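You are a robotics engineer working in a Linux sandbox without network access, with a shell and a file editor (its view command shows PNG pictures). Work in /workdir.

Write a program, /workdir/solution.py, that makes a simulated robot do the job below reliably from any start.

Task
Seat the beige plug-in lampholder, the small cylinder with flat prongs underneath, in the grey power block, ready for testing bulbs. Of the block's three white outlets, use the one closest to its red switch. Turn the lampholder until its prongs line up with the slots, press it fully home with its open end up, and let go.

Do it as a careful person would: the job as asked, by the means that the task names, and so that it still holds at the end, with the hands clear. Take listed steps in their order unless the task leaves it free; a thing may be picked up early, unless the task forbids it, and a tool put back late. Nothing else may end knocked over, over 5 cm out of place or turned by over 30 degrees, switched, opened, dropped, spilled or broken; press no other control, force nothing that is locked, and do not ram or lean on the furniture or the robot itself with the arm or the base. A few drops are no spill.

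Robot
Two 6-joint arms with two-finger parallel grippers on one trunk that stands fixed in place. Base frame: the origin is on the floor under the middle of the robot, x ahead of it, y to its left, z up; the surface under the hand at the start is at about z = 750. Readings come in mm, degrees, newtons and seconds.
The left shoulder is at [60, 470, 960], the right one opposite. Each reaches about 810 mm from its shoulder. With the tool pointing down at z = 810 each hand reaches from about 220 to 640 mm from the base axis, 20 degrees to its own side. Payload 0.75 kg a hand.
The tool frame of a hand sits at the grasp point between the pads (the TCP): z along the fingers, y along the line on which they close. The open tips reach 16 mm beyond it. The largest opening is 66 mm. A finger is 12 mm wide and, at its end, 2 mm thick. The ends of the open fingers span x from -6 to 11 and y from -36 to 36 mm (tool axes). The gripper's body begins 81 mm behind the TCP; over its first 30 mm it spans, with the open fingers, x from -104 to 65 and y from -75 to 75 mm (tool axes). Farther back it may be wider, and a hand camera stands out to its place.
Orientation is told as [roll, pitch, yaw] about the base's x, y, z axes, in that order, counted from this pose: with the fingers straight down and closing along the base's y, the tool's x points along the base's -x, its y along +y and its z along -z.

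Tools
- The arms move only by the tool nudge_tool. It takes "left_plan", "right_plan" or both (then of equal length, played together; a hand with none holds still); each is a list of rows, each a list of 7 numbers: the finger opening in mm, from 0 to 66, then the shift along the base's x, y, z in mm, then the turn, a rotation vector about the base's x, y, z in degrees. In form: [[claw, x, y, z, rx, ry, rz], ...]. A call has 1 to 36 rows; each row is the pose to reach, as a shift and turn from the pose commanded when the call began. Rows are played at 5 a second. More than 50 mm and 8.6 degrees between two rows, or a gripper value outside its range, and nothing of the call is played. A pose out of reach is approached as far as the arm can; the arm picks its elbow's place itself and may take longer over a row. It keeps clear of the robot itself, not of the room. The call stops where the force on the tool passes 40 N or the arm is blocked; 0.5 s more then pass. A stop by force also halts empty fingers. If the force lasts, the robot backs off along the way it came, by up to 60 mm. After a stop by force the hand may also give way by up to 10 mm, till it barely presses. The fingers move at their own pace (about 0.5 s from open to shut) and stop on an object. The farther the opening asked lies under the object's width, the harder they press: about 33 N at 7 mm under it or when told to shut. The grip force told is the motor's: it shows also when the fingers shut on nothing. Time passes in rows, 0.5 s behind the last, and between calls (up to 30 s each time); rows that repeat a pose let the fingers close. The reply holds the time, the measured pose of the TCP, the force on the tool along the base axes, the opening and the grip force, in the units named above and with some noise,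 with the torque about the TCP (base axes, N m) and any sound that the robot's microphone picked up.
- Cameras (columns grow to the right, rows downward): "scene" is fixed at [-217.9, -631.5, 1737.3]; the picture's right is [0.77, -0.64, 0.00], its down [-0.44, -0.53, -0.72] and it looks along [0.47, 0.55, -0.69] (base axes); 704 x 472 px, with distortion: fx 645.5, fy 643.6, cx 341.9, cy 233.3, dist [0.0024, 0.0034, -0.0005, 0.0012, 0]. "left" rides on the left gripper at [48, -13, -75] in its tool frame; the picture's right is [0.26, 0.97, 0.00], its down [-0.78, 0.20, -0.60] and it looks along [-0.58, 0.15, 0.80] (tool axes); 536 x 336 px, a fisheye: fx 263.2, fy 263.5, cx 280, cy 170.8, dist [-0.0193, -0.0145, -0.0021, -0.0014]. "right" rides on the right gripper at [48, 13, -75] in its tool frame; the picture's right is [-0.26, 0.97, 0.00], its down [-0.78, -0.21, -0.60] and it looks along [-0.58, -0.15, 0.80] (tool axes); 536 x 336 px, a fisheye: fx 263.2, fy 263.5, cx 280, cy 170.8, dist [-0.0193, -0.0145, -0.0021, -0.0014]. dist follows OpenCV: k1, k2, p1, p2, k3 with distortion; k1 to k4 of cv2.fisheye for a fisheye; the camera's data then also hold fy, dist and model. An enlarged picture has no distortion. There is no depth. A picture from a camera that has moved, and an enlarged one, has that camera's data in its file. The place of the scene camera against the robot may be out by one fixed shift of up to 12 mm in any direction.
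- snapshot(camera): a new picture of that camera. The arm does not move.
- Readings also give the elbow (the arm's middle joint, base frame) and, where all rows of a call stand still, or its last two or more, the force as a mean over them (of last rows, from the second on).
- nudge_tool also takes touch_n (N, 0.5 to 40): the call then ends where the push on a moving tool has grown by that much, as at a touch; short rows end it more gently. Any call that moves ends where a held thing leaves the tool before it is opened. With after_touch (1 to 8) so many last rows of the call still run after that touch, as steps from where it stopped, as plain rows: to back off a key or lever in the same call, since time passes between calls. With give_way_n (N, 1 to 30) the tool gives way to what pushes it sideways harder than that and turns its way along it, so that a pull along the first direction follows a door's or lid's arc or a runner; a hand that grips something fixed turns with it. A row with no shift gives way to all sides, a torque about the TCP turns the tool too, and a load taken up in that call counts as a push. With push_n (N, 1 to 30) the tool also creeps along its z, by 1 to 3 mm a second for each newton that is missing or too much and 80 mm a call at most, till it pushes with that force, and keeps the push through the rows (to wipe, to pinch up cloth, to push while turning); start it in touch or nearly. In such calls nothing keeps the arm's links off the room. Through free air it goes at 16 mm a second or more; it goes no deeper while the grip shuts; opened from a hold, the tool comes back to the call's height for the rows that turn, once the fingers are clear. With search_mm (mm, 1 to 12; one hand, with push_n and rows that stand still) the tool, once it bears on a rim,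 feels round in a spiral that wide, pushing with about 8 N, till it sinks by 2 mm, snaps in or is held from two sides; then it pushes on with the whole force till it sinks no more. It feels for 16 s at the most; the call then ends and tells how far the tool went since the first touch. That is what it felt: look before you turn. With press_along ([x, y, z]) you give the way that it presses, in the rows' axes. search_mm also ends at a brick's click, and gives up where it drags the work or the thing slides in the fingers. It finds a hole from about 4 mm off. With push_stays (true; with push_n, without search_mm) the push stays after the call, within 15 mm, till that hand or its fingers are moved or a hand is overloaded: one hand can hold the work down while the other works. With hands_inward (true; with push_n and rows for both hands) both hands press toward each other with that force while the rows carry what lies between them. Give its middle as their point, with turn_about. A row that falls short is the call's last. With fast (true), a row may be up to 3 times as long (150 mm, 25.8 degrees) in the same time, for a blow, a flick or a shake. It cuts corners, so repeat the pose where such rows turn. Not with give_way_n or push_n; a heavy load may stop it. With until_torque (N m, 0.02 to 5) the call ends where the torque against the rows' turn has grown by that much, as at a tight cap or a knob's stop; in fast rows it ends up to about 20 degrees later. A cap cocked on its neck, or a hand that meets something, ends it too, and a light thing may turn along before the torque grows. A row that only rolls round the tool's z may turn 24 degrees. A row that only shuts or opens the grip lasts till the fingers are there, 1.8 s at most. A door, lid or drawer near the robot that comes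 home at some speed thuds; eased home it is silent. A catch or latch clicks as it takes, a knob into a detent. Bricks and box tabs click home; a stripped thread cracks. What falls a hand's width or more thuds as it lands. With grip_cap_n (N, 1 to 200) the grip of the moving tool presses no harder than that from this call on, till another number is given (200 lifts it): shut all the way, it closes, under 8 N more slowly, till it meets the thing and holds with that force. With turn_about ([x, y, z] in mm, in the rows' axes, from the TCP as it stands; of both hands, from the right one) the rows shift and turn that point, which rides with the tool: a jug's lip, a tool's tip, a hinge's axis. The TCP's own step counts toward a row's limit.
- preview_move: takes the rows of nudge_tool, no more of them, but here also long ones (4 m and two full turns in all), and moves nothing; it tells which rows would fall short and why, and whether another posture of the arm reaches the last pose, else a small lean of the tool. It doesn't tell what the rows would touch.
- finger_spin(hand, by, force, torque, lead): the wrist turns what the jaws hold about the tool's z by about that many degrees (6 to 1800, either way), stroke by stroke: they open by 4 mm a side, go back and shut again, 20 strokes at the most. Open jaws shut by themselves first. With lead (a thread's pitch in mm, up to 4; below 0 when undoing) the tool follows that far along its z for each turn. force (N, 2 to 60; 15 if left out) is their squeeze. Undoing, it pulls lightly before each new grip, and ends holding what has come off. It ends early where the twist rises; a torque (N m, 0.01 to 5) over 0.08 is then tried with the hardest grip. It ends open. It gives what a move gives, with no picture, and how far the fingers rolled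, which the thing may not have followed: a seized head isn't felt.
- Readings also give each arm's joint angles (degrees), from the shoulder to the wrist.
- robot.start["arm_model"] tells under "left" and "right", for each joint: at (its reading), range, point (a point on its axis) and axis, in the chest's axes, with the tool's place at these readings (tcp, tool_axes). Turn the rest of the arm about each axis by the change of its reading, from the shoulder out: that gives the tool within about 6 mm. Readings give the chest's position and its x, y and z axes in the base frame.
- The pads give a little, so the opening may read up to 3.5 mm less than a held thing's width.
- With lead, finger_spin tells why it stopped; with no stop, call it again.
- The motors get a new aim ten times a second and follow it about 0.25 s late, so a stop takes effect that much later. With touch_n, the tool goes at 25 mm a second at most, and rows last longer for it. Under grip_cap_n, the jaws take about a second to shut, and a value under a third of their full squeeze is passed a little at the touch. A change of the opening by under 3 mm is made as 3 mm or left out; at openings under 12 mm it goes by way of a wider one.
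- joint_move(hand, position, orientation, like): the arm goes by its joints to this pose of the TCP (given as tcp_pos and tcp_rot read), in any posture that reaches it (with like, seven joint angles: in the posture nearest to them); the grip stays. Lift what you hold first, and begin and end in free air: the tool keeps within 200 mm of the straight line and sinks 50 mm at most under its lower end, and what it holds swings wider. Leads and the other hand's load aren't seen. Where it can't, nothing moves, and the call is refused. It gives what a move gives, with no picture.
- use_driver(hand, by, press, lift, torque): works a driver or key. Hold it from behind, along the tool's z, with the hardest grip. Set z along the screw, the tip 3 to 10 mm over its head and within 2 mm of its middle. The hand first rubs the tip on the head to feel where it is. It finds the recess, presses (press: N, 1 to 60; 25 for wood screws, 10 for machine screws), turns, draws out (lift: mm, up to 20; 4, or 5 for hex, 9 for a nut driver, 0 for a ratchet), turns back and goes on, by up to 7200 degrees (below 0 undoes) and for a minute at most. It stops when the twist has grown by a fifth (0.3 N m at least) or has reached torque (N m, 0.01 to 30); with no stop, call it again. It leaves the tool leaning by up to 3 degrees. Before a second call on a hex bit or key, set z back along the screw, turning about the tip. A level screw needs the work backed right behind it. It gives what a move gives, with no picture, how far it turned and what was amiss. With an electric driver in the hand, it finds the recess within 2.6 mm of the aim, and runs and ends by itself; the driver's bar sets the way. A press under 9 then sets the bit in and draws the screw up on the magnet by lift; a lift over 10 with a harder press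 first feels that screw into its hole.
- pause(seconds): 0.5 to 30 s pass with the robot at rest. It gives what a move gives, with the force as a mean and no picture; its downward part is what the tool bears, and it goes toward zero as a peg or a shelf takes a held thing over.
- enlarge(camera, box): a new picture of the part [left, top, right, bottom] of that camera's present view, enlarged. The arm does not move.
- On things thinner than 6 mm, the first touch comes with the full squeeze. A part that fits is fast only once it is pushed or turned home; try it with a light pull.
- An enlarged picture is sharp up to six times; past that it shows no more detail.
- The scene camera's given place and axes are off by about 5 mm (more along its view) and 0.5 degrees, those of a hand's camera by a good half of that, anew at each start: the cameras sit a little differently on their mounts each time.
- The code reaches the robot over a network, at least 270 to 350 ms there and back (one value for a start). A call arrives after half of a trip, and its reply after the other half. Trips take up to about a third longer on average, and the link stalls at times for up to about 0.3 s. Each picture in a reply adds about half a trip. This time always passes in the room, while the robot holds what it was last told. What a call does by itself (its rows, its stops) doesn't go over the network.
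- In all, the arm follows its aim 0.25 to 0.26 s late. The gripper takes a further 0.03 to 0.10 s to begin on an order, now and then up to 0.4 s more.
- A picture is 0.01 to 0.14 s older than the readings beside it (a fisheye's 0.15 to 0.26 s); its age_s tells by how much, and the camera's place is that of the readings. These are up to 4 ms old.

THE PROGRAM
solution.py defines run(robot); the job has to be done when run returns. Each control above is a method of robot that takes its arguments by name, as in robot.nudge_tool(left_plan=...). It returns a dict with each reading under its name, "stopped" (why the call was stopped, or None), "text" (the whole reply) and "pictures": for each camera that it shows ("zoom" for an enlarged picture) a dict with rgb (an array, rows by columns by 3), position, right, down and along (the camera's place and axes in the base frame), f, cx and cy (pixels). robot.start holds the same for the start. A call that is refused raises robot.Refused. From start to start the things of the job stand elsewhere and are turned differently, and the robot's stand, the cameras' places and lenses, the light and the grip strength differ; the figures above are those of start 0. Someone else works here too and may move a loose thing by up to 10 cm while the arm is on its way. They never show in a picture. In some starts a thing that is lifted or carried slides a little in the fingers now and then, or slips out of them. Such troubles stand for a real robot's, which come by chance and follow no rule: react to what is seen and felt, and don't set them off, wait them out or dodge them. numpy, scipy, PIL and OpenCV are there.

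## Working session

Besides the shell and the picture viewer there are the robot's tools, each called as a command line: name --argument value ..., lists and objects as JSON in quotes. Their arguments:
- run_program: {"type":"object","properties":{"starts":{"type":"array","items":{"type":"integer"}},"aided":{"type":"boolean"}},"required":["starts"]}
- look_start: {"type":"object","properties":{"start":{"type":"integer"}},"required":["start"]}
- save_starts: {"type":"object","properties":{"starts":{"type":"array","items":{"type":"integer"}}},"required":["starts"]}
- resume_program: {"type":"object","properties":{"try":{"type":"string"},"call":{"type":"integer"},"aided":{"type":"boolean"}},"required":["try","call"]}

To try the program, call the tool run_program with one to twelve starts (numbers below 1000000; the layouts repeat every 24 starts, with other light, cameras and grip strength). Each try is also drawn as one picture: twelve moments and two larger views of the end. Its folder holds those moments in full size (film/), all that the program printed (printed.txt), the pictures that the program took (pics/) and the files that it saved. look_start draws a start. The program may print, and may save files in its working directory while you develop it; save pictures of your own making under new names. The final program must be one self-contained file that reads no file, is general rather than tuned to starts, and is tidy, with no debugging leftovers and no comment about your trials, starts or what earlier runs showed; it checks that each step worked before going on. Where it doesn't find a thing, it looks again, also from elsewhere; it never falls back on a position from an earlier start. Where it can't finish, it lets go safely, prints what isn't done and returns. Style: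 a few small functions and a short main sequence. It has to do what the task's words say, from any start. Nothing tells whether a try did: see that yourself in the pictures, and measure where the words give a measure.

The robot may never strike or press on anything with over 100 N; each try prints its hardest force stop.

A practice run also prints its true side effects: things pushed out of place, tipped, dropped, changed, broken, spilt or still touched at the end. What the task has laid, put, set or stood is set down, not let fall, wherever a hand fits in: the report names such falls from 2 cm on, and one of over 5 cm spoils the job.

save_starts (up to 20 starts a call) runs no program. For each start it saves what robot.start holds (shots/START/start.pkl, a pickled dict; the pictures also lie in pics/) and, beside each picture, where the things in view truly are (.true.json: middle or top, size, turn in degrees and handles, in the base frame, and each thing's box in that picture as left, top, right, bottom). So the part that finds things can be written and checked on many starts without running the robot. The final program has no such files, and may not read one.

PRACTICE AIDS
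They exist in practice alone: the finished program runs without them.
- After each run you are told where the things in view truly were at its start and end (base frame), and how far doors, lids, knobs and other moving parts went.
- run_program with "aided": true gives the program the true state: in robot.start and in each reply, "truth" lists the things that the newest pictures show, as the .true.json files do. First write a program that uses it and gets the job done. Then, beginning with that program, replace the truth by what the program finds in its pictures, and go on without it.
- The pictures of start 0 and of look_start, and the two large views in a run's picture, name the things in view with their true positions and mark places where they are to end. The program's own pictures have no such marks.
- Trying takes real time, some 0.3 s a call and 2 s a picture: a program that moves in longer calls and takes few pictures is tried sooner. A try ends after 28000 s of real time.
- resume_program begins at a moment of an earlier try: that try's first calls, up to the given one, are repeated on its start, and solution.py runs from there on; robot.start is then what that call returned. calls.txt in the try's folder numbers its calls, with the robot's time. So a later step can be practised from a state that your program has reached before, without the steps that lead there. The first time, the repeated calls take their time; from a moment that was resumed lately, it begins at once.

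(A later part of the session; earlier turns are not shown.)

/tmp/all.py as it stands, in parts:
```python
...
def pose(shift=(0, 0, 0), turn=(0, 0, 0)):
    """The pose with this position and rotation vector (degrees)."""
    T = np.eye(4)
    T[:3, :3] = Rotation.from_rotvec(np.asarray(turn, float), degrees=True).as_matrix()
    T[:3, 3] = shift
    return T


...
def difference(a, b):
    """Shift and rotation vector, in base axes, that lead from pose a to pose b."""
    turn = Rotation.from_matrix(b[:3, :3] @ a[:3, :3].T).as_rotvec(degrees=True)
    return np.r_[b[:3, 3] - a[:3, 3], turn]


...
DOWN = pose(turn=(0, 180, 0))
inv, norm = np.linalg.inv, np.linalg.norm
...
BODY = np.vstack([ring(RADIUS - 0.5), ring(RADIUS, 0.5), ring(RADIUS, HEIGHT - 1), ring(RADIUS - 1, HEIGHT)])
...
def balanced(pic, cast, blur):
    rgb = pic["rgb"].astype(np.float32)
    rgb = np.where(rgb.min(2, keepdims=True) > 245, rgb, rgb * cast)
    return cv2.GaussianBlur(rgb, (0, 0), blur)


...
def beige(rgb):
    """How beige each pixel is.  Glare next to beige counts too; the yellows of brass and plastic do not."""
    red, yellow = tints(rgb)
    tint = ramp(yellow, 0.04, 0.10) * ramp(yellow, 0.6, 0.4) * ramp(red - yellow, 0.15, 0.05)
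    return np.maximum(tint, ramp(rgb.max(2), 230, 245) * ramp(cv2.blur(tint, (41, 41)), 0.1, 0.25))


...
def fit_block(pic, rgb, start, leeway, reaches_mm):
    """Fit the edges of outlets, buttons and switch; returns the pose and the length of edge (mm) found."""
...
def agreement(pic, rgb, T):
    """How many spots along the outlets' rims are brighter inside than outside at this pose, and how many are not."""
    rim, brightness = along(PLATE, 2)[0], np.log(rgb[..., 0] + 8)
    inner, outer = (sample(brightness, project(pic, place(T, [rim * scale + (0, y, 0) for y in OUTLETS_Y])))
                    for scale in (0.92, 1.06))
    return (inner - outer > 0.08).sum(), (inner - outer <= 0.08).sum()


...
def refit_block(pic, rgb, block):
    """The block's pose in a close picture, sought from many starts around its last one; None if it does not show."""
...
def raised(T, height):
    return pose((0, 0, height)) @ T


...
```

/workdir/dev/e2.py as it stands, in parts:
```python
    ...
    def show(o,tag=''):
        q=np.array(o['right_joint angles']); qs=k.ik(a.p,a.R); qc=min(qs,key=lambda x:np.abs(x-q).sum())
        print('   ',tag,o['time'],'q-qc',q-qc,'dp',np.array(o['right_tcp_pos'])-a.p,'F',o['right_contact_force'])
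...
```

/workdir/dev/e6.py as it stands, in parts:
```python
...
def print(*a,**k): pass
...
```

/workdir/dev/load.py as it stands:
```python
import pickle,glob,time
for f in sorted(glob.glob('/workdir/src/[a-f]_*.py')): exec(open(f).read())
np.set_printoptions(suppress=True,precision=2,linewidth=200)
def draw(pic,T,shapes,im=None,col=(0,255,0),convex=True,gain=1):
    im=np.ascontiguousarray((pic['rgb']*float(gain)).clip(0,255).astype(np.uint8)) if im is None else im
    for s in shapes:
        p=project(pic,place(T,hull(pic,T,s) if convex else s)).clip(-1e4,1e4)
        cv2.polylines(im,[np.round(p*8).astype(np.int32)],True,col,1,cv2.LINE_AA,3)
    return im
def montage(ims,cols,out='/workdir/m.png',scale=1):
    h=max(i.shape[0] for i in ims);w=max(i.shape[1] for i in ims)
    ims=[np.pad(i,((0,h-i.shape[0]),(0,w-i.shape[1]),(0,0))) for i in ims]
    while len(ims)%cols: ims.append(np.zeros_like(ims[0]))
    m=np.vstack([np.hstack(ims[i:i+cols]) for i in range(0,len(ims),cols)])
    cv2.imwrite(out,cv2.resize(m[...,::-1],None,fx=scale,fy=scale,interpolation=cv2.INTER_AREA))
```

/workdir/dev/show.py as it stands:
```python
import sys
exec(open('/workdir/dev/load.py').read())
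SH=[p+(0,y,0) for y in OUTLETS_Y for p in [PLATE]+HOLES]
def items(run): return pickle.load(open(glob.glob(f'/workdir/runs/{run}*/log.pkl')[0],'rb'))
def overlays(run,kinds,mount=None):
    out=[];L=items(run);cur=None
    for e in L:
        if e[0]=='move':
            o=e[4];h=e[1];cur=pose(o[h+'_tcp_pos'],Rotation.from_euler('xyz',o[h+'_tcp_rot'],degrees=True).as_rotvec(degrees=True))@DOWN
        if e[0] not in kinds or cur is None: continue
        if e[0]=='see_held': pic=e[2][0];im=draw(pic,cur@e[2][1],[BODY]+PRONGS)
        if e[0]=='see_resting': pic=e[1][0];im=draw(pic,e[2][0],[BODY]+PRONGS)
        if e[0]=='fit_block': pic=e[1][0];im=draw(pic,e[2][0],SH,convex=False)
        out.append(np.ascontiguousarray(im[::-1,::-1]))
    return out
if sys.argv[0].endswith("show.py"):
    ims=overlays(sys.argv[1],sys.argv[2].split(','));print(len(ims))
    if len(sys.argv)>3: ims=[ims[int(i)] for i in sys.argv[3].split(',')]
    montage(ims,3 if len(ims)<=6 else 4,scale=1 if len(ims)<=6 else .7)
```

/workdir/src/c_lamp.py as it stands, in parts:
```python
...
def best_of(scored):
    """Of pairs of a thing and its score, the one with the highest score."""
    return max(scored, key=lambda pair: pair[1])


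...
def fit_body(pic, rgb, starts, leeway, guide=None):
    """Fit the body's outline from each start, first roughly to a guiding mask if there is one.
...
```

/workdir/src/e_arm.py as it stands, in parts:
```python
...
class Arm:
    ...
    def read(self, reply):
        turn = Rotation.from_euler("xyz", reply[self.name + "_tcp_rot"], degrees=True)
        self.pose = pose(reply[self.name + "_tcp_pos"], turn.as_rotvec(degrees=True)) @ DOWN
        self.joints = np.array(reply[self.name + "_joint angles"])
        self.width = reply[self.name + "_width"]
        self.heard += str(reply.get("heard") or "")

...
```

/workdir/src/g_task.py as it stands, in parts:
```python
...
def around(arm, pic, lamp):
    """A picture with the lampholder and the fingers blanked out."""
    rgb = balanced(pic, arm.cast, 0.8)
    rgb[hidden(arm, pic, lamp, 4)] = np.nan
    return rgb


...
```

```bash
cd /workdir; cat > dev/showp.py <<'EOF'
import sys
exec(open('/workdir/dev/show.py').read().split('if sys.argv[0]')[0])
L=[e for e in items(sys.argv[1]) if e[0]=='fit_block' and e[1][2]=='see_plugged']
print(len(L));ims=[]
for i in map(int,sys.argv[2].split(',')):
    e=L[i];pic,T,_,cast,lamp=e[1]
    im=draw(pic,T,SH,convex=False)
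    if lamp is not None: im=draw(dict(pic,rgb=im),lamp,[BODY])
    ims.append(np.ascontiguousarray(im[::-1,::-1]))
montage(ims,3,scale=.9)
EOF
python3 dev/showp.py 056_start129 11,12,13,15,20,37; grep -c . dev/load.py; grep '^fit_block see_plugged' runs/056_start129/verbose.txt | sed -n '10,24p' | cut -c22-60 | tr '\n' ';'
```

```text
38
15
 [[486.8  -5.9 784.7] z[ -5.  -3. 100.]; [[486.5  -6.  784.3] z[ -5.  -3. 100.]; [[486.6  -6.  784.5] z[ -5.  -3. 100.]; [[484.9  -4.7 783.3] z[ -5.  -3. 100.]; [[484.9  -4.9 784.2] z[ -5.  -3. 100.]; [[484.2  -5.5 784.1] z[ -5.  -3. 100.]; [[481.8  -4.6 784.9] z[ -5.  -3. 100.]; [[481.6  -4.7 785.3] z[ -5.  -3. 100.]; [[481.5  -4.5 785.5] z[ -5.  -3. 100.]; [[481.8  -4.5 785.8] z[ -5.  -3. 100.]; [[481.2  -4.6 786. ] z[ -5.  -3. 100.]; [[481.   -4.6 786. ] z[ -5.  -3. 100.]; [[481.1  -4.9 785.7] z[ -5.  -3. 100.]; [[481.   -4.7 785.9] z[ -5.  -3. 100.]; [[480.4  -4.9 786.1] z[ -5.  -3. 100.];
```

View /workdir/m.png

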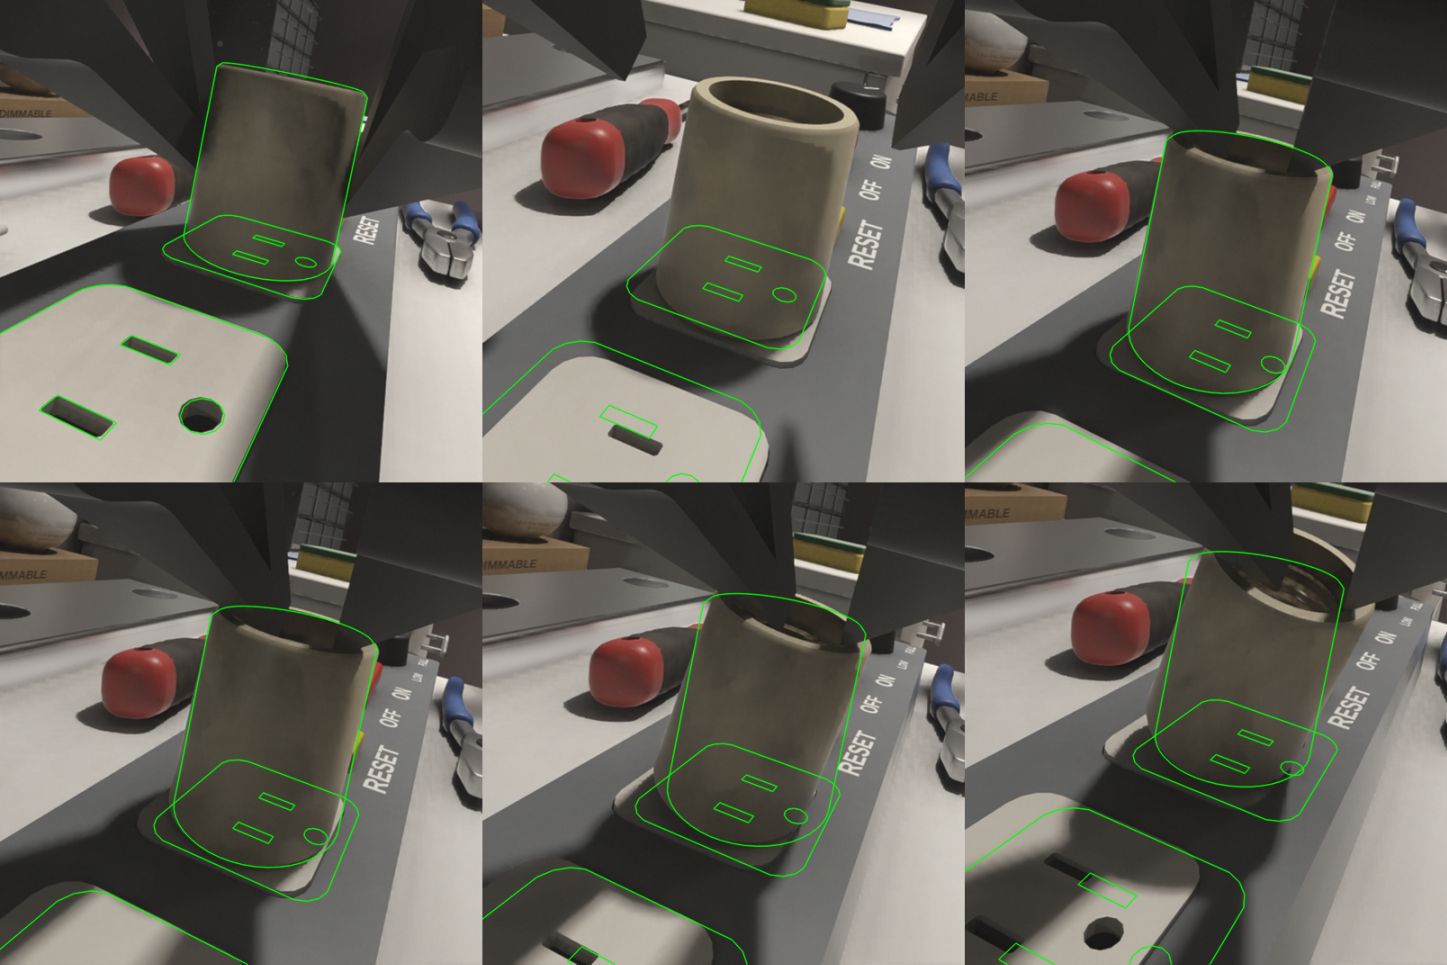

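```bash
cd /workdir; cat dev/load.py | cut -c1-200 | head -20; cat > dev/dbgp.py <<'EOF'
import sys
exec(open('/workdir/dev/show.py').read().split('if sys.argv[0]')[0])
L=[];cur=None
for e in items('056_start129'):
    if e[0]=='move':
        o=e[4];h=e[1];cur=pose(o[h+'_tcp_pos'],Rotation.from_euler('xyz',o[h+'_tcp_rot'],degrees=True).as_rotvec(degrees=True))@DOWN
    if e[0]=='fit_block' and e[1][2]=='see_plugged': L.append((e,cur))
class A: pass
for i in (11,12,13):
    (e,cur),(p,_)=L[i],L[i-1]
    pic,T,_,cast,lamp=e[1];start=p[1][1]
    a=A();a.pose=cur;a.cast=cast
    rgb=balanced(pic,cast,1.2)
    l0=lamp if lamp is not None else raised(start,1)
    seen,q=best_of(fit_body(pic, rgb, [l0], (8, 8, 8, 10, 10, 10), g) for g in (None, beige(rgb)))
    im=around(a,pic,seen)
    print(i,'lamp',seen[:3,3],q,'start',start[:3,3],'logged',T[:3,3],agreement(pic,im,T))
    res=[]
    for d in itertools.product((0,-3,3),repeat=3):
        R,n=fit_block(pic,im,pose(d)@start,(4,4,4,.1,.1,.1),(4,3,2,1));res.append((n,agreement(pic,im,R),np.round(R[:3,3],1),d))
    for r in [res[0]]+sorted(res,key=lambda r:-r[0])[:3]: print('   ',*r)
    R=refit_block(pic,im,start);print('  refit',None if R is None else (difference(start,R).round(1),agreement(pic,im,R)))
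EOF
python3 dev/dbgp.py
```

```text
import pickle,glob,time
for f in sorted(glob.glob('/workdir/src/[a-f]_*.py')): exec(open(f).read())
np.set_printoptions(suppress=True,precision=2,linewidth=200)
def draw(pic,T,shapes,im=None,col=(0,255,0),convex=True,gain=1):
    im=np.ascontiguousarray((pic['rgb']*float(gain)).clip(0,255).astype(np.uint8)) if im is None else im
    for s in shapes:
        p=project(pic,place(T,hull(pic,T,s) if convex else s)).clip(-1e4,1e4)
        cv2.polylines(im,[np.round(p*8).astype(np.int32)],True,col,1,cv2.LINE_AA,3)
    return im
def montage(ims,cols,out='/workdir/m.png',scale=1):
    h=max(i.shape[0] for i in ims);w=max(i.shape[1] for i in ims)
    ims=[np.pad(i,((0,h-i.shape[0]),(0,w-i.shape[1]),(0,0))) for i in ims]
    while len(ims)%cols: ims.append(np.zeros_like(ims[0]))
    m=np.vstack([np.hstack(ims[i:i+cols]) for i in range(0,len(ims),cols)])
    cv2.imwrite(out,cv2.resize(m[...,::-1],None,fx=scale,fy=scale,interpolation=cv2.INTER_AREA))Traceback (most recent call last):
  File "/workdir/dev/dbgp.py", line 16, in <module>
    im=around(a,pic,seen)
       ^^^^^^
NameError: name 'around' is not defined. Did you mean: 'round'?
```

```bash
cd /workdir; sed -i 's/\[a-f\]_/[a-g]_/' dev/load.py; python3 dev/dbgp.py
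```

```text
11 lamp [486.61  -5.03 785.88] 0.6763500338078694 start [486.78  -5.9  784.66] logged [486.52  -6.02 784.34] (np.int64(46), np.int64(3))
    141 (np.int64(44), np.int64(4)) [486.6  -6.  784.4] (0, 0, 0)
    144 (np.int64(44), np.int64(4)) [486.6  -6.  784.5] (0, 0, -3)
    144 (np.int64(44), np.int64(4)) [486.6  -6.  784.4] (0, -3, -3)
    144 (np.int64(44), np.int64(4)) [486.6  -6.  784.5] (-3, 0, 0)
  refit (array([-0.2, -0.2, -0.1, -0.2,  0.1, -0.1]), (np.int64(43), np.int64(5)))
12 lamp [485.07  -4.75 783.66] 0.6737777374230907 start [486.52  -6.02 784.34] logged [486.6   -6.01 784.46] (np.int64(9), np.int64(29))
    114 (np.int64(44), np.int64(2)) [484.9  -4.7 783.3] (0, 0, 0)
    117 (np.int64(44), np.int64(2)) [484.9  -4.7 783.3] (3, 3, -3)
    116 (np.int64(44), np.int64(2)) [484.9  -4.7 783.3] (0, 3, 0)
    116 (np.int64(44), np.int64(2)) [484.9  -4.7 783.3] (0, 3, -3)
  refit (array([-1.6,  1.4, -0.9, -0. ,  0.1,  0.1]), (np.int64(43), np.int64(3)))
13 lamp [487.93  -4.94 784.9 ] 0.6313112664507313 start [486.6   -6.01 784.46] logged [484.88  -4.71 783.33] (np.int64(24), np.int64(24))
    76 (np.int64(32), np.int64(2)) [487.8  -5.3 784.3] (0, 0, 0)
    77 (np.int64(32), np.int64(2)) [487.9  -5.3 784.3] (0, 0, -3)
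    77 (np.int64(32), np.int64(2)) [487.8  -5.3 784.3] (0, 3, 0)
    77 (np.int64(32), np.int64(2)) [487.8  -5.3 784.3] (3, 0, 0)
  refit (array([ 6.2, -6.6, -7.3,  0.4, -0.2,  0.4]), (np.int64(36), np.int64(4)))
```

```bash
cd /workdir; cat > dev/evplug.py <<'EOF'
import sys,os
exec(open('/workdir/dev/load.py').read())
from multiprocessing import Pool
cv2.setNumThreads(1)
CUBE=np.array(list(itertools.product((0,-1,1),repeat=3)))
class A: pass
def run1(d):
    out=[];cur=None;k=0
    for e in pickle.load(open(d+'/log.pkl','rb')):
        if e[0]=='move':
            o=e[4];h=e[1];cur=pose(o[h+'_tcp_pos'],Rotation.from_euler('xyz',o[h+'_tcp_rot'],degrees=True).as_rotvec(degrees=True))@DOWN;w=o[h+'_width']
        if not(e[0]=='fit_block' and e[1][2]=='see_plugged'): continue
        k+=1
        if w>30 and w<38 and k%3!=1: continue
        pic,start,_,cast,lamp=e[1];T=e[2][0]
        a=A();a.pose=cur;a.cast=cast;rgb=balanced(pic,cast,1.2)
        l0=lamp if lamp is not None else raised(T,1)
        seen,q=best_of(fit_body(pic, rgb, [l0], (8, 8, 8, 10, 10, 10), g) for g in (None, beige(rgb)))
        im=around(a,pic,seen);t=time.time()
        fits=[]
        for s in 3*CUBE:
            R,n=fit_block(pic,im,pose(s)@start,(4,4,4,.1,.1,.1),(4,3,2,1));fits.append((R,n,*agreement(pic,im,R)))
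        out.append(dict(run=os.path.basename(d),k=k-1,w=w,start=start,T=T,ag=agreement(pic,im,T),fits=fits,seen=seen,eye=np.array(pic['position']),truth=e[3],t=time.time()-t))
    return out
if __name__=='__main__':
    ds=sorted(glob.glob('/workdir/runs/05[03456]*')+glob.glob('/workdir/runs/04[3567]*'))
    pickle.dump(sum(Pool(2).map(run1,ds,1),[]),open('/workdir/res_plug.pkl','wb'))
EOF
time OMP_NUM_THREADS=1 python3 dev/evplug.py; cat > dev/evplug2.py <<'EOF'
exec(open('/workdir/dev/load.py').read())
R=pickle.load(open('/workdir/res_plug.pkl','rb'));print(len(R),np.mean([r['t'] for r in R]))
ag=[]
for r in R:
    b=max(r['fits'],key=lambda f:f[2]-f[3]+.3*f[1]-2*norm(f[0][:3,3]-r['start'][:3,3]));f0=r['fits'][0]
    d=b[0][:3,3]-r['T'][:3,3];ag.append((b[2],b[3],r['w']))
    if norm(d)>1 or b[3]*3>b[2] or b[2]<15: print(r['run'],r['k'],'w%.0f'%r['w'],'single',*f0[1:],'multi',*b[1:],d.round(1))
ag=np.array(ag)
for lo,hi in((0,20),(30,38),(38,70)):
    m=(ag[:,2]>lo)&(ag[:,2]<hi);print(lo,m.sum(),np.percentile(ag[m,0],(0,5,50)),np.percentile(ag[m,1]/ag[m,0],(50,95,100)))
EOF
python3 dev/evplug2.py
```

```text
216 0.6776405352133291
043_start22 12 w34 single 125 46 13 multi 130 46 12 [-0.8  0.7  0.6]
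043_start50 9 w34 single 142 33 3 multi 156 32 3 [ 0.5  1.2 -0.4]
043_start62 9 w34 single 124 21 7 multi 131 21 8 [-0.  -0.1  0. ]
046_start22 6 w14 single 75 12 3 multi 83 12 3 [-0.   1.2  0.3]
046_start22 7 w14 single 113 30 8 multi 87 37 1 [0.  1.9 0.3]
046_start22 8 w14 single 107 27 8 multi 90 31 1 [ 0.1  1.2 -0.2]
046_start22 9 w14 single 63 21 8 multi 67 23 6 [ 0.4 -1.5 -1.5]
046_start22 10 w14 single 110 27 10 multi 93 32 6 [-0.1  2.   0.6]
046_start22 11 w14 single 108 26 12 multi 86 33 4 [ 0.1  1.2 -0.2]
046_start22 12 w14 single 115 27 10 multi 103 33 3 [0.  1.8 0.4]
046_start22 13 w14 single 112 26 11 multi 101 34 3 [0.  1.7 0.4]
046_start22 14 w14 single 100 26 6 multi 79 34 1 [0.  1.8 0.3]
046_start22 16 w14 single 81 6 2 multi 87 9 0 [-0.   0.6  0.2]
047_start64 16 w14 single 141 36 1 multi 166 36 1 [ 2.5  1.3 -1.8]
050_start101 9 w34 single 218 41 18 multi 221 41 18 [ 0.  0. -0.]
050_start101 10 w49 single 217 52 6 multi 198 62 1 [-1.3  1.2  0.5]
050_start105 9 w34 single 118 26 7 multi 143 27 6 [ 0.4  1.7 -1. ]
050_start105 12 w34 single 83 14 0 multi 92 16 0 [ 1.   0.7 -1.2]
050_start107 6 w34 single 120 53 10 multi 138 50 13 [-0.3  0.8  0.7]
050_start107 9 w34 single 121 52 13 multi 141 52 12 [-0.9  1.3  1.2]
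050_start107 12 w34 single 151 51 10 multi 142 53 9 [ 0.4 -0.7 -0.6]
050_start109 12 w33 single 105 13 0 multi 116 12 1 [ 0.   0.3 -0.1]
053_start101 6 w14 single 204 30 3 multi 190 35 2 [-0.8  1.3  0.5]
053_start101 9 w14 single 101 20 0 multi 128 23 0 [-0.9  0.7  1.2]
053_start101 10 w14 single 69 3 0 multi 73 4 0 [ 0.8 -0.7 -0.6]
053_start101 11 w14 single 71 2 0 multi 74 2 0 [ 0. -0. -0.]
054_start101 6 w14 single 197 28 3 multi 187 33 2 [-0.8  1.3  0.5]
054_start101 7 w14 single 186 27 3 multi 181 34 2 [-0.9  1.3  0.5]
055_start107 6 w14 single 143 40 7 multi 124 46 0 [-0.5  2.2  0.9]
055_start107 7 w14 single 129 24 14 multi 137 24 14 [-0.1  0.2  0.2]
055_start107 8 w14 single 142 27 15 multi 144 27 15 [-0.  0.  0.]
055_start107 9 w14 single 156 34 12 multi 159 34 12 [-0.  0.  0.]
055_start107 10 w14 single 154 33 12 multi 157 33 12 [ 0. -0. -0.]
056_start120 6 w34 single 169 46 16 multi 170 46 16 [ 0. -0. -0.]
056_start120 9 w14 single 105 38 7 multi 100 41 0 [-0.1  1.4  0.1]
056_start120 10 w14 single 90 23 12 multi 84 32 4 [-0.1  1.4  0.1]
056_start120 11 w14 single 98 27 10 multi 87 32 6 [-0.1  1.6  0.3]
056_start120 13 w14 single 109 28 12 multi 93 33 6 [-0.2  1.7  0.3]
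056_start120 14 w14 single 104 27 11 multi 96 34 5 [-0.   1.3 -0. ]
056_start120 16 w14 single 108 28 7 multi 93 36 2 [-0.1  1.5  0.1]
056_start129 13 w14 single 39 21 24 multi 77 32 2 [ 2.9 -0.4  0.1]
056_start129 14 w14 single 49 22 23 multi 83 32 2 [ 3.4 -0.1  0.5]
056_start129 15 w12 single 60 22 24 multi 61 37 3 [ 6.7 -2.4 -1.3]
056_start129 16 w13 single 47 16 34 multi 48 31 11 [ 5.9 -1.3 -1.6]
056_start129 17 w13 single 43 16 37 multi 54 27 13 [ 6.1 -0.7 -1.1]
056_start129 18 w12 single 47 17 36 multi 56 30 11 [ 6.  -0.4 -0.9]
056_start129 19 w13 single 50 16 39 multi 63 39 5 [ 6.9 -2.3 -2.3]
056_start129 20 w13 single 50 16 39 multi 59 31 12 [ 6.  -0.7 -1.1]
056_start129 21 w13 single 48 15 40 multi 55 31 12 [ 5.9 -0.1 -0.7]
056_start129 22 w13 single 47 15 41 multi 58 31 12 [5.2 0.9 0.1]
056_start129 23 w13 single 54 15 41 multi 89 31 14 [ 5.9 -1.9 -0.9]
056_start129 24 w14 single 43 13 30 multi 50 15 27 [ 0.4  1.1 -0.2]
056_start129 25 w14 single 58 13 31 multi 48 25 13 [ 8.2 -0.4 -0.5]
056_start129 26 w14 single 54 12 36 multi 44 25 13 [5.3 1.9 3.2]
056_start129 27 w14 single 56 15 38 multi 47 23 19 [5.3 1.7 2.8]
056_start129 28 w13 single 55 15 41 multi 44 21 32 [2.4 2.2 0.9]
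056_start129 29 w13 single 59 14 42 multi 46 20 34 [2.3 2.1 0.7]
056_start129 30 w12 single 65 14 42 multi 74 29 13 [ 7.2 -1.1  0.1]
056_start129 31 w13 single 63 14 43 multi 79 31 13 [ 7.6 -1.5 -0.2]
056_start129 32 w13 single 69 14 43 multi 86 34 11 [ 7.3 -1.5 -0.2]
056_start129 33 w13 single 65 14 44 multi 98 36 8 [ 7.8 -2.  -0.6]
056_start129 34 w13 single 65 14 46 multi 90 37 10 [ 7.9 -2.2 -0.8]
056_start129 35 w13 single 65 14 48 multi 62 35 10 [5.5 0.8 1.6]
056_start129 36 w13 single 74 14 48 multi 82 37 16 [4.4 2.6 3. ]
056_start129 37 w13 single 84 14 49 multi 69 36 15 [5.  1.6 2.3]
056_start132 9 w34 single 123 22 5 multi 118 23 5 [-0.5 -1.4  0.7]
056_start132 12 w34 single 102 12 0 multi 95 17 0 [ 0.3 -1.3 -0.2]
0 105 [ 2.  20.2 34. ] [0.07 0.55 1.8 ]
30 87 [12. 23. 52.] [0.15 0.32 0.44]
38 24 [39. 40. 51.] [0.04 0.26 0.3 ]
real	1m32.846s
user	2m42.764s
sys	0m4.920s
```

```bash
cd /workdir && ls && wc -l src/*.py && cat src/a_geom.py src/b_vision.py
```

```text
d.sh
dev
f.sh
m.png
m0.png
m1.png
m2.png
mk.sh
mont.py
p.sh
pics
q.sh
res_plug.pkl
res_rest.pkl
runs
s.sh
set_rest.pkl
shots
solution.py
src
src_035
src_041
src_043
src_048
src_056
src_v1
start0
t.py
tl.py
tl2.py
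v.sh
   82 src/a_geom.py
  109 src/b_vision.py
  100 src/c_lamp.py
   99 src/d_block.py
  188 src/e_arm.py
   92 src/f_plan.py
  396 src/g_task.py
 1066 total
"""Seat the plug-in lampholder in the outlet next to the power block's red switch.

The hand takes the lampholder from the side with leaning fingers, so that its own
camera sees prongs and slots in one picture.  The arm's readings are a few degrees
out, so every fine move is measured in that camera.  Poses are 4 x 4 matrices (mm).
"""
import contextlib
import itertools

import cv2
import numpy as np
from scipy.spatial.transform import Rotation

TABLE_Z = 750.0
# Lampholder: origin in the middle of its underside, z to the open end, prongs apart along y.
RADIUS, HEIGHT, PRONG_LENGTH, PRONG_GAP = 17.5, 40.0, 16.5, 6.35
# Block: origin on the face of the outlet to be used, z up, y away from the switch.
FACE_Z = TABLE_Z + 40.0
OUTLETS_Y = (0.0, 50.0, 100.0)
SWITCH, RESET = np.array([0.0, -97.0, 8.0]), np.array([-10.0, -39.0, 4.0])


# ---------------------------------------------------------------- geometry

def pose(shift=(0, 0, 0), turn=(0, 0, 0)):
    """The pose with this position and rotation vector (degrees)."""
    T = np.eye(4)
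    T[:3, :3] = Rotation.from_rotvec(np.asarray(turn, float), degrees=True).as_matrix()
    T[:3, 3] = shift
    return T


def place(T, points):
    return np.asarray(points, float) @ T[:3, :3].T + T[:3, 3]


def difference(a, b):
    """Shift and rotation vector, in base axes, that lead from pose a to pose b."""
    turn = Rotation.from_matrix(b[:3, :3] @ a[:3, :3].T).as_rotvec(degrees=True)
    return np.r_[b[:3, 3] - a[:3, 3], turn]


def moved(T, step):
    """Pose T after a shift and a turn about its own origin, both in base axes."""
    return pose(T[:3, 3] + step[:3], step[3:]) @ pose(-T[:3, 3]) @ T


DOWN = pose(turn=(0, 180, 0))
inv, norm = np.linalg.inv, np.linalg.norm


def leaning(position, azimuth, lean):
    """Tool pose whose fingers point down and, by lean degrees, toward the azimuth."""
    return pose(position, (0, 0, azimuth)) @ pose(turn=(0, -lean, 0)) @ DOWN


def ring(radius, z=0.0, count=48):
    a = np.linspace(0, 2 * np.pi, count, endpoint=False)
    return np.c_[radius * np.cos(a), radius * np.sin(a), np.full(count, z)]


def corners(low, high):
    return np.array(list(itertools.product(*zip(low, high))), float)


def rounded_square(half_x, half_y, radius):
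    arc = ring(radius, count=16) @ pose(turn=(0, 0, 11.25))[:3, :3].T
    return arc + np.sign(arc) * (half_x - radius, half_y - radius, 0)


def project(pic, points):
    """Pixels of base-frame points in a picture."""
    x, y, z = np.moveaxis((points - np.asarray(pic["position"]))
                          @ np.array([pic["right"], pic["down"], pic["along"]]).T, -1, 0)
    if pic.get("model") == "fisheye":
        r = np.hypot(x, y) + 1e-9
        angle = np.minimum(np.arctan2(r, z), 1.4)
        scale = angle * np.polyval([*pic["dist"][::-1], 1], angle ** 2) / r
    else:
        scale = 1 / np.maximum(z, 1e-3)
    return np.stack([pic["cx"] + pic["f"] * x * scale,
                     pic["cy"] + pic.get("fy", pic["f"]) * y * scale], -1)


# ---------------------------------------------------------------- pictures

BODY = np.vstack([ring(RADIUS - 0.5), ring(RADIUS, 0.5), ring(RADIUS, HEIGHT - 1), ring(RADIUS - 1, HEIGHT)])
PRONGS = [corners((-3.1, y - 0.6, -PRONG_LENGTH), (3.1, y + 0.6, 0)) for y in (-PRONG_GAP, PRONG_GAP)]
MOUTH = ring(14, HEIGHT)
PLATE = rounded_square(18, 18, 6)
HOLES = [ring(2.5, count=12) + (-11.5, 0, 0)] + [
    rounded_square(3.95, 1.2, 0.1) + (0, y, 0) for y in (-PRONG_GAP, PRONG_GAP)]
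YELLOW_BUTTON, BLACK_BUTTON = (corners((x - 4.9, -45.9, -0.7), (x + 4.9, -32.1, 4.8)) for x in (-10, 10))
ROCKER = place(pose((0, -97, 2), (-12, 0, 0)), corners((-9.3, -14.8, -4), (9.3, 14.8, 5.5))).clip((-99, -199, -0.7))


def colour_cast(pic):
    """Gains that make the mostly grey room look grey in this camera."""
    rgb = pic["rgb"].reshape(-1, 3).astype(np.float32)
    rgb = rgb[(rgb.min(1) > 20) & (rgb.max(1) < 245)]
    return np.median(rgb[:, 1:2] / rgb, 0)


def balanced(pic, cast, blur):
    rgb = pic["rgb"].astype(np.float32)
    rgb = np.where(rgb.min(2, keepdims=True) > 245, rgb, rgb * cast)
    return cv2.GaussianBlur(rgb, (0, 0), blur)


def tints(rgb):
    """Redness and yellowness of each pixel, whatever its brightness."""
    log = np.log(rgb + 8)
    return log[..., 0] - log[..., 1], log[..., 1] - log[..., 2]


def ramp(value, low, high):
    return np.clip((value - low) / (high - low), 0, 1)


def beige(rgb):
    """How beige each pixel is.  Glare next to beige counts too; the yellows of brass and plastic do not."""
    red, yellow = tints(rgb)
    tint = ramp(yellow, 0.04, 0.10) * ramp(yellow, 0.6, 0.4) * ramp(red - yellow, 0.15, 0.05)
    return np.maximum(tint, ramp(rgb.max(2), 230, 245) * ramp(cv2.blur(tint, (41, 41)), 0.1, 0.25))


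def sample(image, pixels):
    """Values at these pixels; NaN outside the picture."""
    return cv2.remap(image, pixels.astype(np.float32), None, cv2.INTER_LINEAR,
                     borderMode=cv2.BORDER_CONSTANT, borderValue=(np.nan,) * 3)


def hull(pic, T, points):
    """The points of a convex shape at pose T that form its outline in the picture."""
    pixels = project(pic, place(T, points)).astype(np.float32)
    return points[cv2.convexHull(pixels, clockwise=True, returnPoints=False)[:, 0]]


def cover(pic, T, *shapes, grow=0):
    """Mask of the pixels that convex shapes at pose T cover."""
    mask = np.zeros(pic["rgb"].shape[:2], np.uint8)
    for points in shapes:
        pixels = project(pic, place(T, hull(pic, T, points))).clip(-1e4, 1e4)
        cv2.fillConvexPoly(mask, np.round(pixels * 8).astype(np.int32), 1, shift=3)
    return cv2.dilate(mask, None, iterations=grow) > 0


def along(polygon, spacing=1.0):
    """Evenly spaced points on a closed polygon, and its direction at each."""
    closed = np.vstack([polygon, polygon[:1]])
    length = np.r_[0, np.cumsum(norm(np.diff(closed, axis=0), axis=1))]
    marks = np.arange(spacing / 2, length[-1], spacing)
    points, ahead = (np.stack([np.interp(marks + d, length, c) for c in closed.T], 1) for d in (0, 0.05))
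    return points, ahead - points


def fit_edges(pic, image, outline, start, reaches, leeway):
    """Move a pose until its outline lies on edges: of colour, or where a grey image falls outward.

    outline(T) gives points and directions in the thing's own frame, reaches how far (pixels)
    edges are sought in each round, leeway how far (mm, degrees) the pose may be from start.
    Returns the pose and how many outline points lie on an edge, of how many in view.
    """
    T, stiffness = start, np.diag(1 / np.square(np.asarray(leeway, float)))
    for reach in reaches:
        points, directions = outline(T)
        pixels = project(pic, place(T, points))
        tangent = project(pic, place(T, points + directions)) - pixels
        normal = tangent[:, ::-1] * (-1, 1) / (norm(tangent, axis=1, keepdims=True) + 1e-9)
        offsets = np.linspace(-reach, reach, 41)
        profile = sample(image, pixels[:, None] + normal[:, None] * offsets[:, None])
        fall = np.nan_to_num(profile[:, :-4] - profile[:, 4:])
        if image.ndim == 3:
            fall, profile = norm(fall, axis=2), profile[..., 0]
        best = (fall * (1 - 0.5 * (offsets[2:-2] / reach) ** 2)).argmax(1)
        visible = np.isfinite(profile[:, 16:25]).all(1)
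        if visible.sum() < 20:
            return start, 0, 0
        strength = fall[np.arange(len(best)), best] * visible
        trust = ramp(strength / (np.percentile(strength[visible], 75) + 1e-6), 0.1, 0.3)
        gap = offsets[2:-2][best]
        slopes = np.stack([((project(pic, place(moved(T, step), points)) - pixels) * normal).sum(1) * 10
                           for step in 0.1 * np.eye(6)], 1)
        step, spread = np.zeros(6), reach / 2
        for _ in range(5):
            weight = trust / (1 + ((gap - slopes @ step) / spread) ** 2) ** 2 / reach ** 2
            step = np.linalg.solve(slopes.T * weight @ slopes + stiffness,
                                   slopes.T * weight @ gap + stiffness @ difference(T, start))
            spread = max(0.7 * spread, 1.0)
        T = moved(T, step)
    return T, int((trust * (abs(gap - slopes @ step) < 1.5)).sum()), int(visible.sum())
```

```bash
cd /workdir && cat src/c_lamp.py src/d_block.py
```

```text
# ---------------------------------------------------------------- seeing the lampholder

MIDDLE = (0, 0, HEIGHT / 2)
TIPS = pose((0, 0, -PRONG_LENGTH))
END_FOR_END = pose((0, 0, HEIGHT), (180, 0, 0))
PLAIN = 10.0        # area (mm²) of brass from which the prongs count as seen


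def best_of(scored):
    """Of pairs of a thing and its score, the one with the highest score."""
    return max(scored, key=lambda pair: pair[1])


def edge_colours(rgb):
    """Brightness and tints, scaled so that an edge in any of them counts alike."""
    red, yellow = tints(rgb)
    return np.dstack([np.log(rgb[..., 1] + 8), 2 * red, 4 * np.minimum(yellow, 0.25)])


def fit_body(pic, rgb, starts, leeway, guide=None):
    """Fit the body's outline from each start, first roughly to a guiding mask if there is one.

    Returns the best pose and how well (0 to 1) edges and colour suit it."""
    def outline(T):
        return along(hull(pic, T, BODY))
    colour, edges, fits = beige(rgb), edge_colours(rgb), []
    for T in starts:
        if guide is not None:
            size = pic["f"] * RADIUS / norm(place(T, MIDDLE) - pic["position"])
            reaches = size * np.array([0.7, 0.6, 0.5, 0.35, 0.25, 0.15])
            T = fit_edges(pic, cv2.blur(guide, (7, 7)), outline, T, reaches, leeway)[0]
        T, found, visible = fit_edges(pic, edges, outline, T, (10, 7, 5, 4, 4), leeway)
        inside = cover(pic, T, BODY)
        plausible = norm(T[:3, 3] - starts[0][:3, 3]) < 110
        fits.append((T, plausible * found / (visible + 20) * colour[inside].sum() / (inside.sum() + 1)))
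    return best_of(fits)


def fit_prongs(pic, rgb, T):
    """Turn the pose about its axis to where the prongs cover brass; returns it and that area (mm²)."""
    warmth, on_body = sum(tints(rgb)), cover(pic, T, BODY, grow=2)
    beside = warmth[cover(pic, T, np.vstack([ring(11), ring(11, -PRONG_LENGTH)])) & ~on_body]
    ground, warmest = np.percentile(np.r_[beside, 0], (25, 90)).clip(0.02)      # brass in shadow is faint
    brass = np.where(on_body, ramp(warmth, 0.4, 0.8),
                     ramp(warmth, ground, ground + np.clip(warmest - ground, 0.12, 0.4))) - 0.5
    if place(inv(T), pic["position"])[2] > 0:
        brass[on_body] = 0
    turns = np.arange(0, 180, 2)
    scores = np.array([brass[cover(pic, T @ pose(turn=(0, 0, a)), *PRONGS)].sum() for a in turns])
    scores = sum(np.roll(scores, k) for k in (-1, 0, 1)) / 3
    pixel = norm(T[:3, 3] - pic["position"]) / pic["f"]
    return T @ pose(turn=(0, 0, turns[scores.argmax()])), 2 * scores.max() * pixel ** 2


def fit_ends(pic, rgb, T, needed):
    """Fit the prongs; at the other end if more of them shows there, and at least the needed area."""
    fit, other = fit_prongs(pic, rgb, T), fit_prongs(pic, rgb, T @ END_FOR_END)
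    return other if other[1] > max(fit[1], needed) else fit


def fit_whole(pic, rgb, start):
    """Refine a pose on the outlines of body and prongs together."""
    def outline(T):
        parts = [along(hull(pic, T, BODY))]
        if place(inv(T), pic["position"])[2] > HEIGHT + 5:
            parts.append(along(MOUTH, 1.5))
        for prong, other in (PRONGS, PRONGS[::-1]):
            points, directions = along(hull(pic, T, prong), 0.3)
            covered = cover(pic, T, BODY, other, grow=3).astype(np.float32)
            free = sample(covered, project(pic, place(T, points))[None])[0] == 0
            parts.append((points[free], directions[free]))
        return map(np.vstack, zip(*parts))
    return fit_edges(pic, edge_colours(rgb), outline, start, (5, 4, 3, 3), (3, 3, 3, 4, 4, 4))[0]


def ray(pic, pixel):
    """Unit vector through a pixel of an enlarged picture."""
    d = ((pixel[0] - pic["cx"]) * np.asarray(pic["right"]) + (pixel[1] - pic["cy"]) * np.asarray(pic["down"])
         + pic["f"] * np.asarray(pic["along"]))
    return d / norm(d)


def see_resting(pic, cast, near, reach):
    """Pose of the lampholder standing or lying within reach (mm) of a point, and how well body and prongs fit."""
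    rgb = balanced(pic, cast, 1.2)
    distance = norm(near - pic["position"])
    colour = beige(rgb) * cover(pic, pose(near), np.vstack([ring(reach, -35), ring(reach, 35)]), grow=15)
    brightness = rgb[..., 1] / np.percentile(np.r_[rgb[..., 1][colour > 0.5], 255], 90)
    turns = [(0, 0, 0)] + [90 * d for d in ring(1, count=12)[:6]]
    fits = []
    for guide in colour, colour * ramp(brightness, 0.35, 0.55):     # the second is without the glow on things nearby
        blob = cv2.GaussianBlur(guide, (0, 0), 0.5 * pic["f"] * RADIUS / distance, borderType=cv2.BORDER_CONSTANT)
        centre = pic["position"] + distance * ray(pic, cv2.minMaxLoc(blob)[3])
        starts = [pose(centre, turn) @ pose(np.negative(MIDDLE)) for turn in turns]
        fits.append(fit_body(pic, rgb, starts, (60, 60, 60, 6, 6, 20), guide))
    T, quality = best_of(fits)
    T, prongs = fit_ends(pic, rgb, T, PLAIN if T[2, 2] > 0.7 else -np.inf)
    return T, quality, prongs


# ---------------------------------------------------------------- seeing the block

def grid(half, step, middle=(0, 0)):
    """Points of a level square; columns run along x, rows along y."""
    marks = np.arange(-half, half + 1, step, dtype=np.float32)
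    x, y = np.meshgrid(marks + middle[0], marks + middle[1])
    return np.dstack([x, y, 0 * x])


def contrast(brightness):
    """How much brighter each place is than its surroundings; 0 where it is unknown (NaN)."""
    known = np.isfinite(brightness).astype(np.float32)
    values = np.nan_to_num(brightness)
    around = cv2.blur(values, (13, 13)) / (cv2.blur(known, (13, 13)) + 1e-6)
    return np.clip((values - around) / 0.2, -1, 1) * known


def block_pattern():
    """The block's top from above, 2 mm a pixel: white outlets, red switch, yellow button."""
    x, y, _ = np.moveaxis(grid(126, 2)[:, 50:-50], 2, 0)
    plates = sum((abs(x) < 18) & (abs(y - middle) < 18) for middle in OUTLETS_Y).astype(np.float32)
    red = (abs(x - SWITCH[0]) < 10) & (abs(y - SWITCH[1]) < 15)
    yellow = (abs(x - RESET[0]) < 8) & (abs(y - RESET[1]) < 8)
    return np.dstack([contrast(plates), 3 * red, 8 * yellow]).astype(np.float32)


def block_marks(rgb):
    red, yellow = tints(rgb)
    return np.dstack([ramp(red - yellow, 0.2, 0.5), ramp(yellow - red, 0.15, 0.4)])


def match_block(pic, rgb, frames, reach):
    """A few distinct block poses, within reach (mm) of these frames, that suit its pattern best."""
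    brightness, marks, pattern = np.log(rgb[..., 1] + 8), block_marks(rgb), block_pattern()
    points = grid(reach + 126, 2)[:, 50:-50]
    matches = []
    for frame in frames:
        face, above = (project(pic, place(frame, points + (0, 0, z))) for z in (0, 5))
        view = np.dstack([contrast(sample(brightness, face)), np.nan_to_num(sample(marks, above))])
        _, score, _, spot = cv2.minMaxLoc(cv2.matchTemplate(view, pattern, cv2.TM_CCORR))
        matches.append((score, frame @ pose((2 * spot[0] - reach, 2 * spot[1] - reach, 0))))
    distinct = []
    for _, T in sorted(matches, key=lambda match: -match[0]):
        if all(norm(project(pic, T[:3, 3]) - project(pic, other[:3, 3])) > 6 for other in distinct):
            distinct.append(T)
    return distinct[:5]


def fit_block(pic, rgb, start, leeway, reaches_mm):
    """Fit the edges of outlets, buttons and switch; returns the pose and the length of edge (mm) found."""
    def outline(T, flat=(PLATE,)):
        polygons = [polygon + (0, y, 0) for y in OUTLETS_Y for polygon in flat]
        polygons += [hull(pic, T, ROCKER), hull(pic, T, YELLOW_BUTTON), hull(pic, T, BLACK_BUTTON)[::-1]]
        return map(np.vstack, zip(*map(along, polygons)))

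    def details(T):
        return outline(T, [PLATE] + [hole[::-1] for hole in HOLES])
    image = np.log(rgb[..., 0] + 8) + 0.5 * block_marks(rgb).sum(2)
    scale = pic["f"] / norm(start[:3, 3] - pic["position"])
    T = fit_edges(pic, image, outline, start, scale * np.array(reaches_mm), leeway)[0]
    return fit_edges(pic, image, details, T, (5, 4, 3, 3), leeway)[:2]


def agreement(pic, rgb, T):
    """How many spots along the outlets' rims are brighter inside than outside at this pose, and how many are not."""
    rim, brightness = along(PLATE, 2)[0], np.log(rgb[..., 0] + 8)
    inner, outer = (sample(brightness, project(pic, place(T, [rim * scale + (0, y, 0) for y in OUTLETS_Y])))
                    for scale in (0.92, 1.06))
    return (inner - outer > 0.08).sum(), (inner - outer <= 0.08).sum()


def see_block(pic, rgb, frames, reach):
    """The block's pose, or None.  The red switch, or the yellow button before it, must show in its place."""
    marks, best = block_marks(rgb), (120, None)
    for start in match_block(pic, rgb, frames, reach):
        T, _ = fit_block(pic, rgb, start, (30, 30, 30, 4, 4, 6), (8, 6, 4, 3, 2))
        shown = sum(np.nan_to_num(sample(marks, project(pic, place(T, grid(5, 1) + spot))))[..., k].mean() > 0.4
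                    for k, spot in enumerate((SWITCH, RESET)))
        good, bad = agreement(pic, rgb, T)
        score = good - bad / 2 + 40 * shown
        if shown and score > best[0]:
            best = score, T
    return best[1]


def refit_block(pic, rgb, block):
    """The block's pose in a close picture, sought from many starts around its last one; None if it does not show."""
    def score(fit):
        good, bad = agreement(pic, rgb, fit[0])
        return good - bad + 0.3 * fit[1] - 2.5 * norm(difference(block, fit[0])[3:])
    best, cube = block, np.array(list(itertools.product((0, -1, 1), repeat=3)))
    for shift, turn in ((8, 0), (0, 4), (4, 0)):
        starts = [moved(best, step) for step in np.c_[shift * cube, turn * cube]]
        best, _ = max((fit_block(pic, rgb, T, (8, 8, 8, 3, 3, 3), (6, 4, 3, 2, 1)) for T in starts), key=score)
    best, _ = fit_block(pic, rgb, best, (5, 5, 5, 2, 2, 2), (1, 1))
    good, bad = agreement(pic, rgb, best)
    return best if good > max(2 * bad, 20) else None
```

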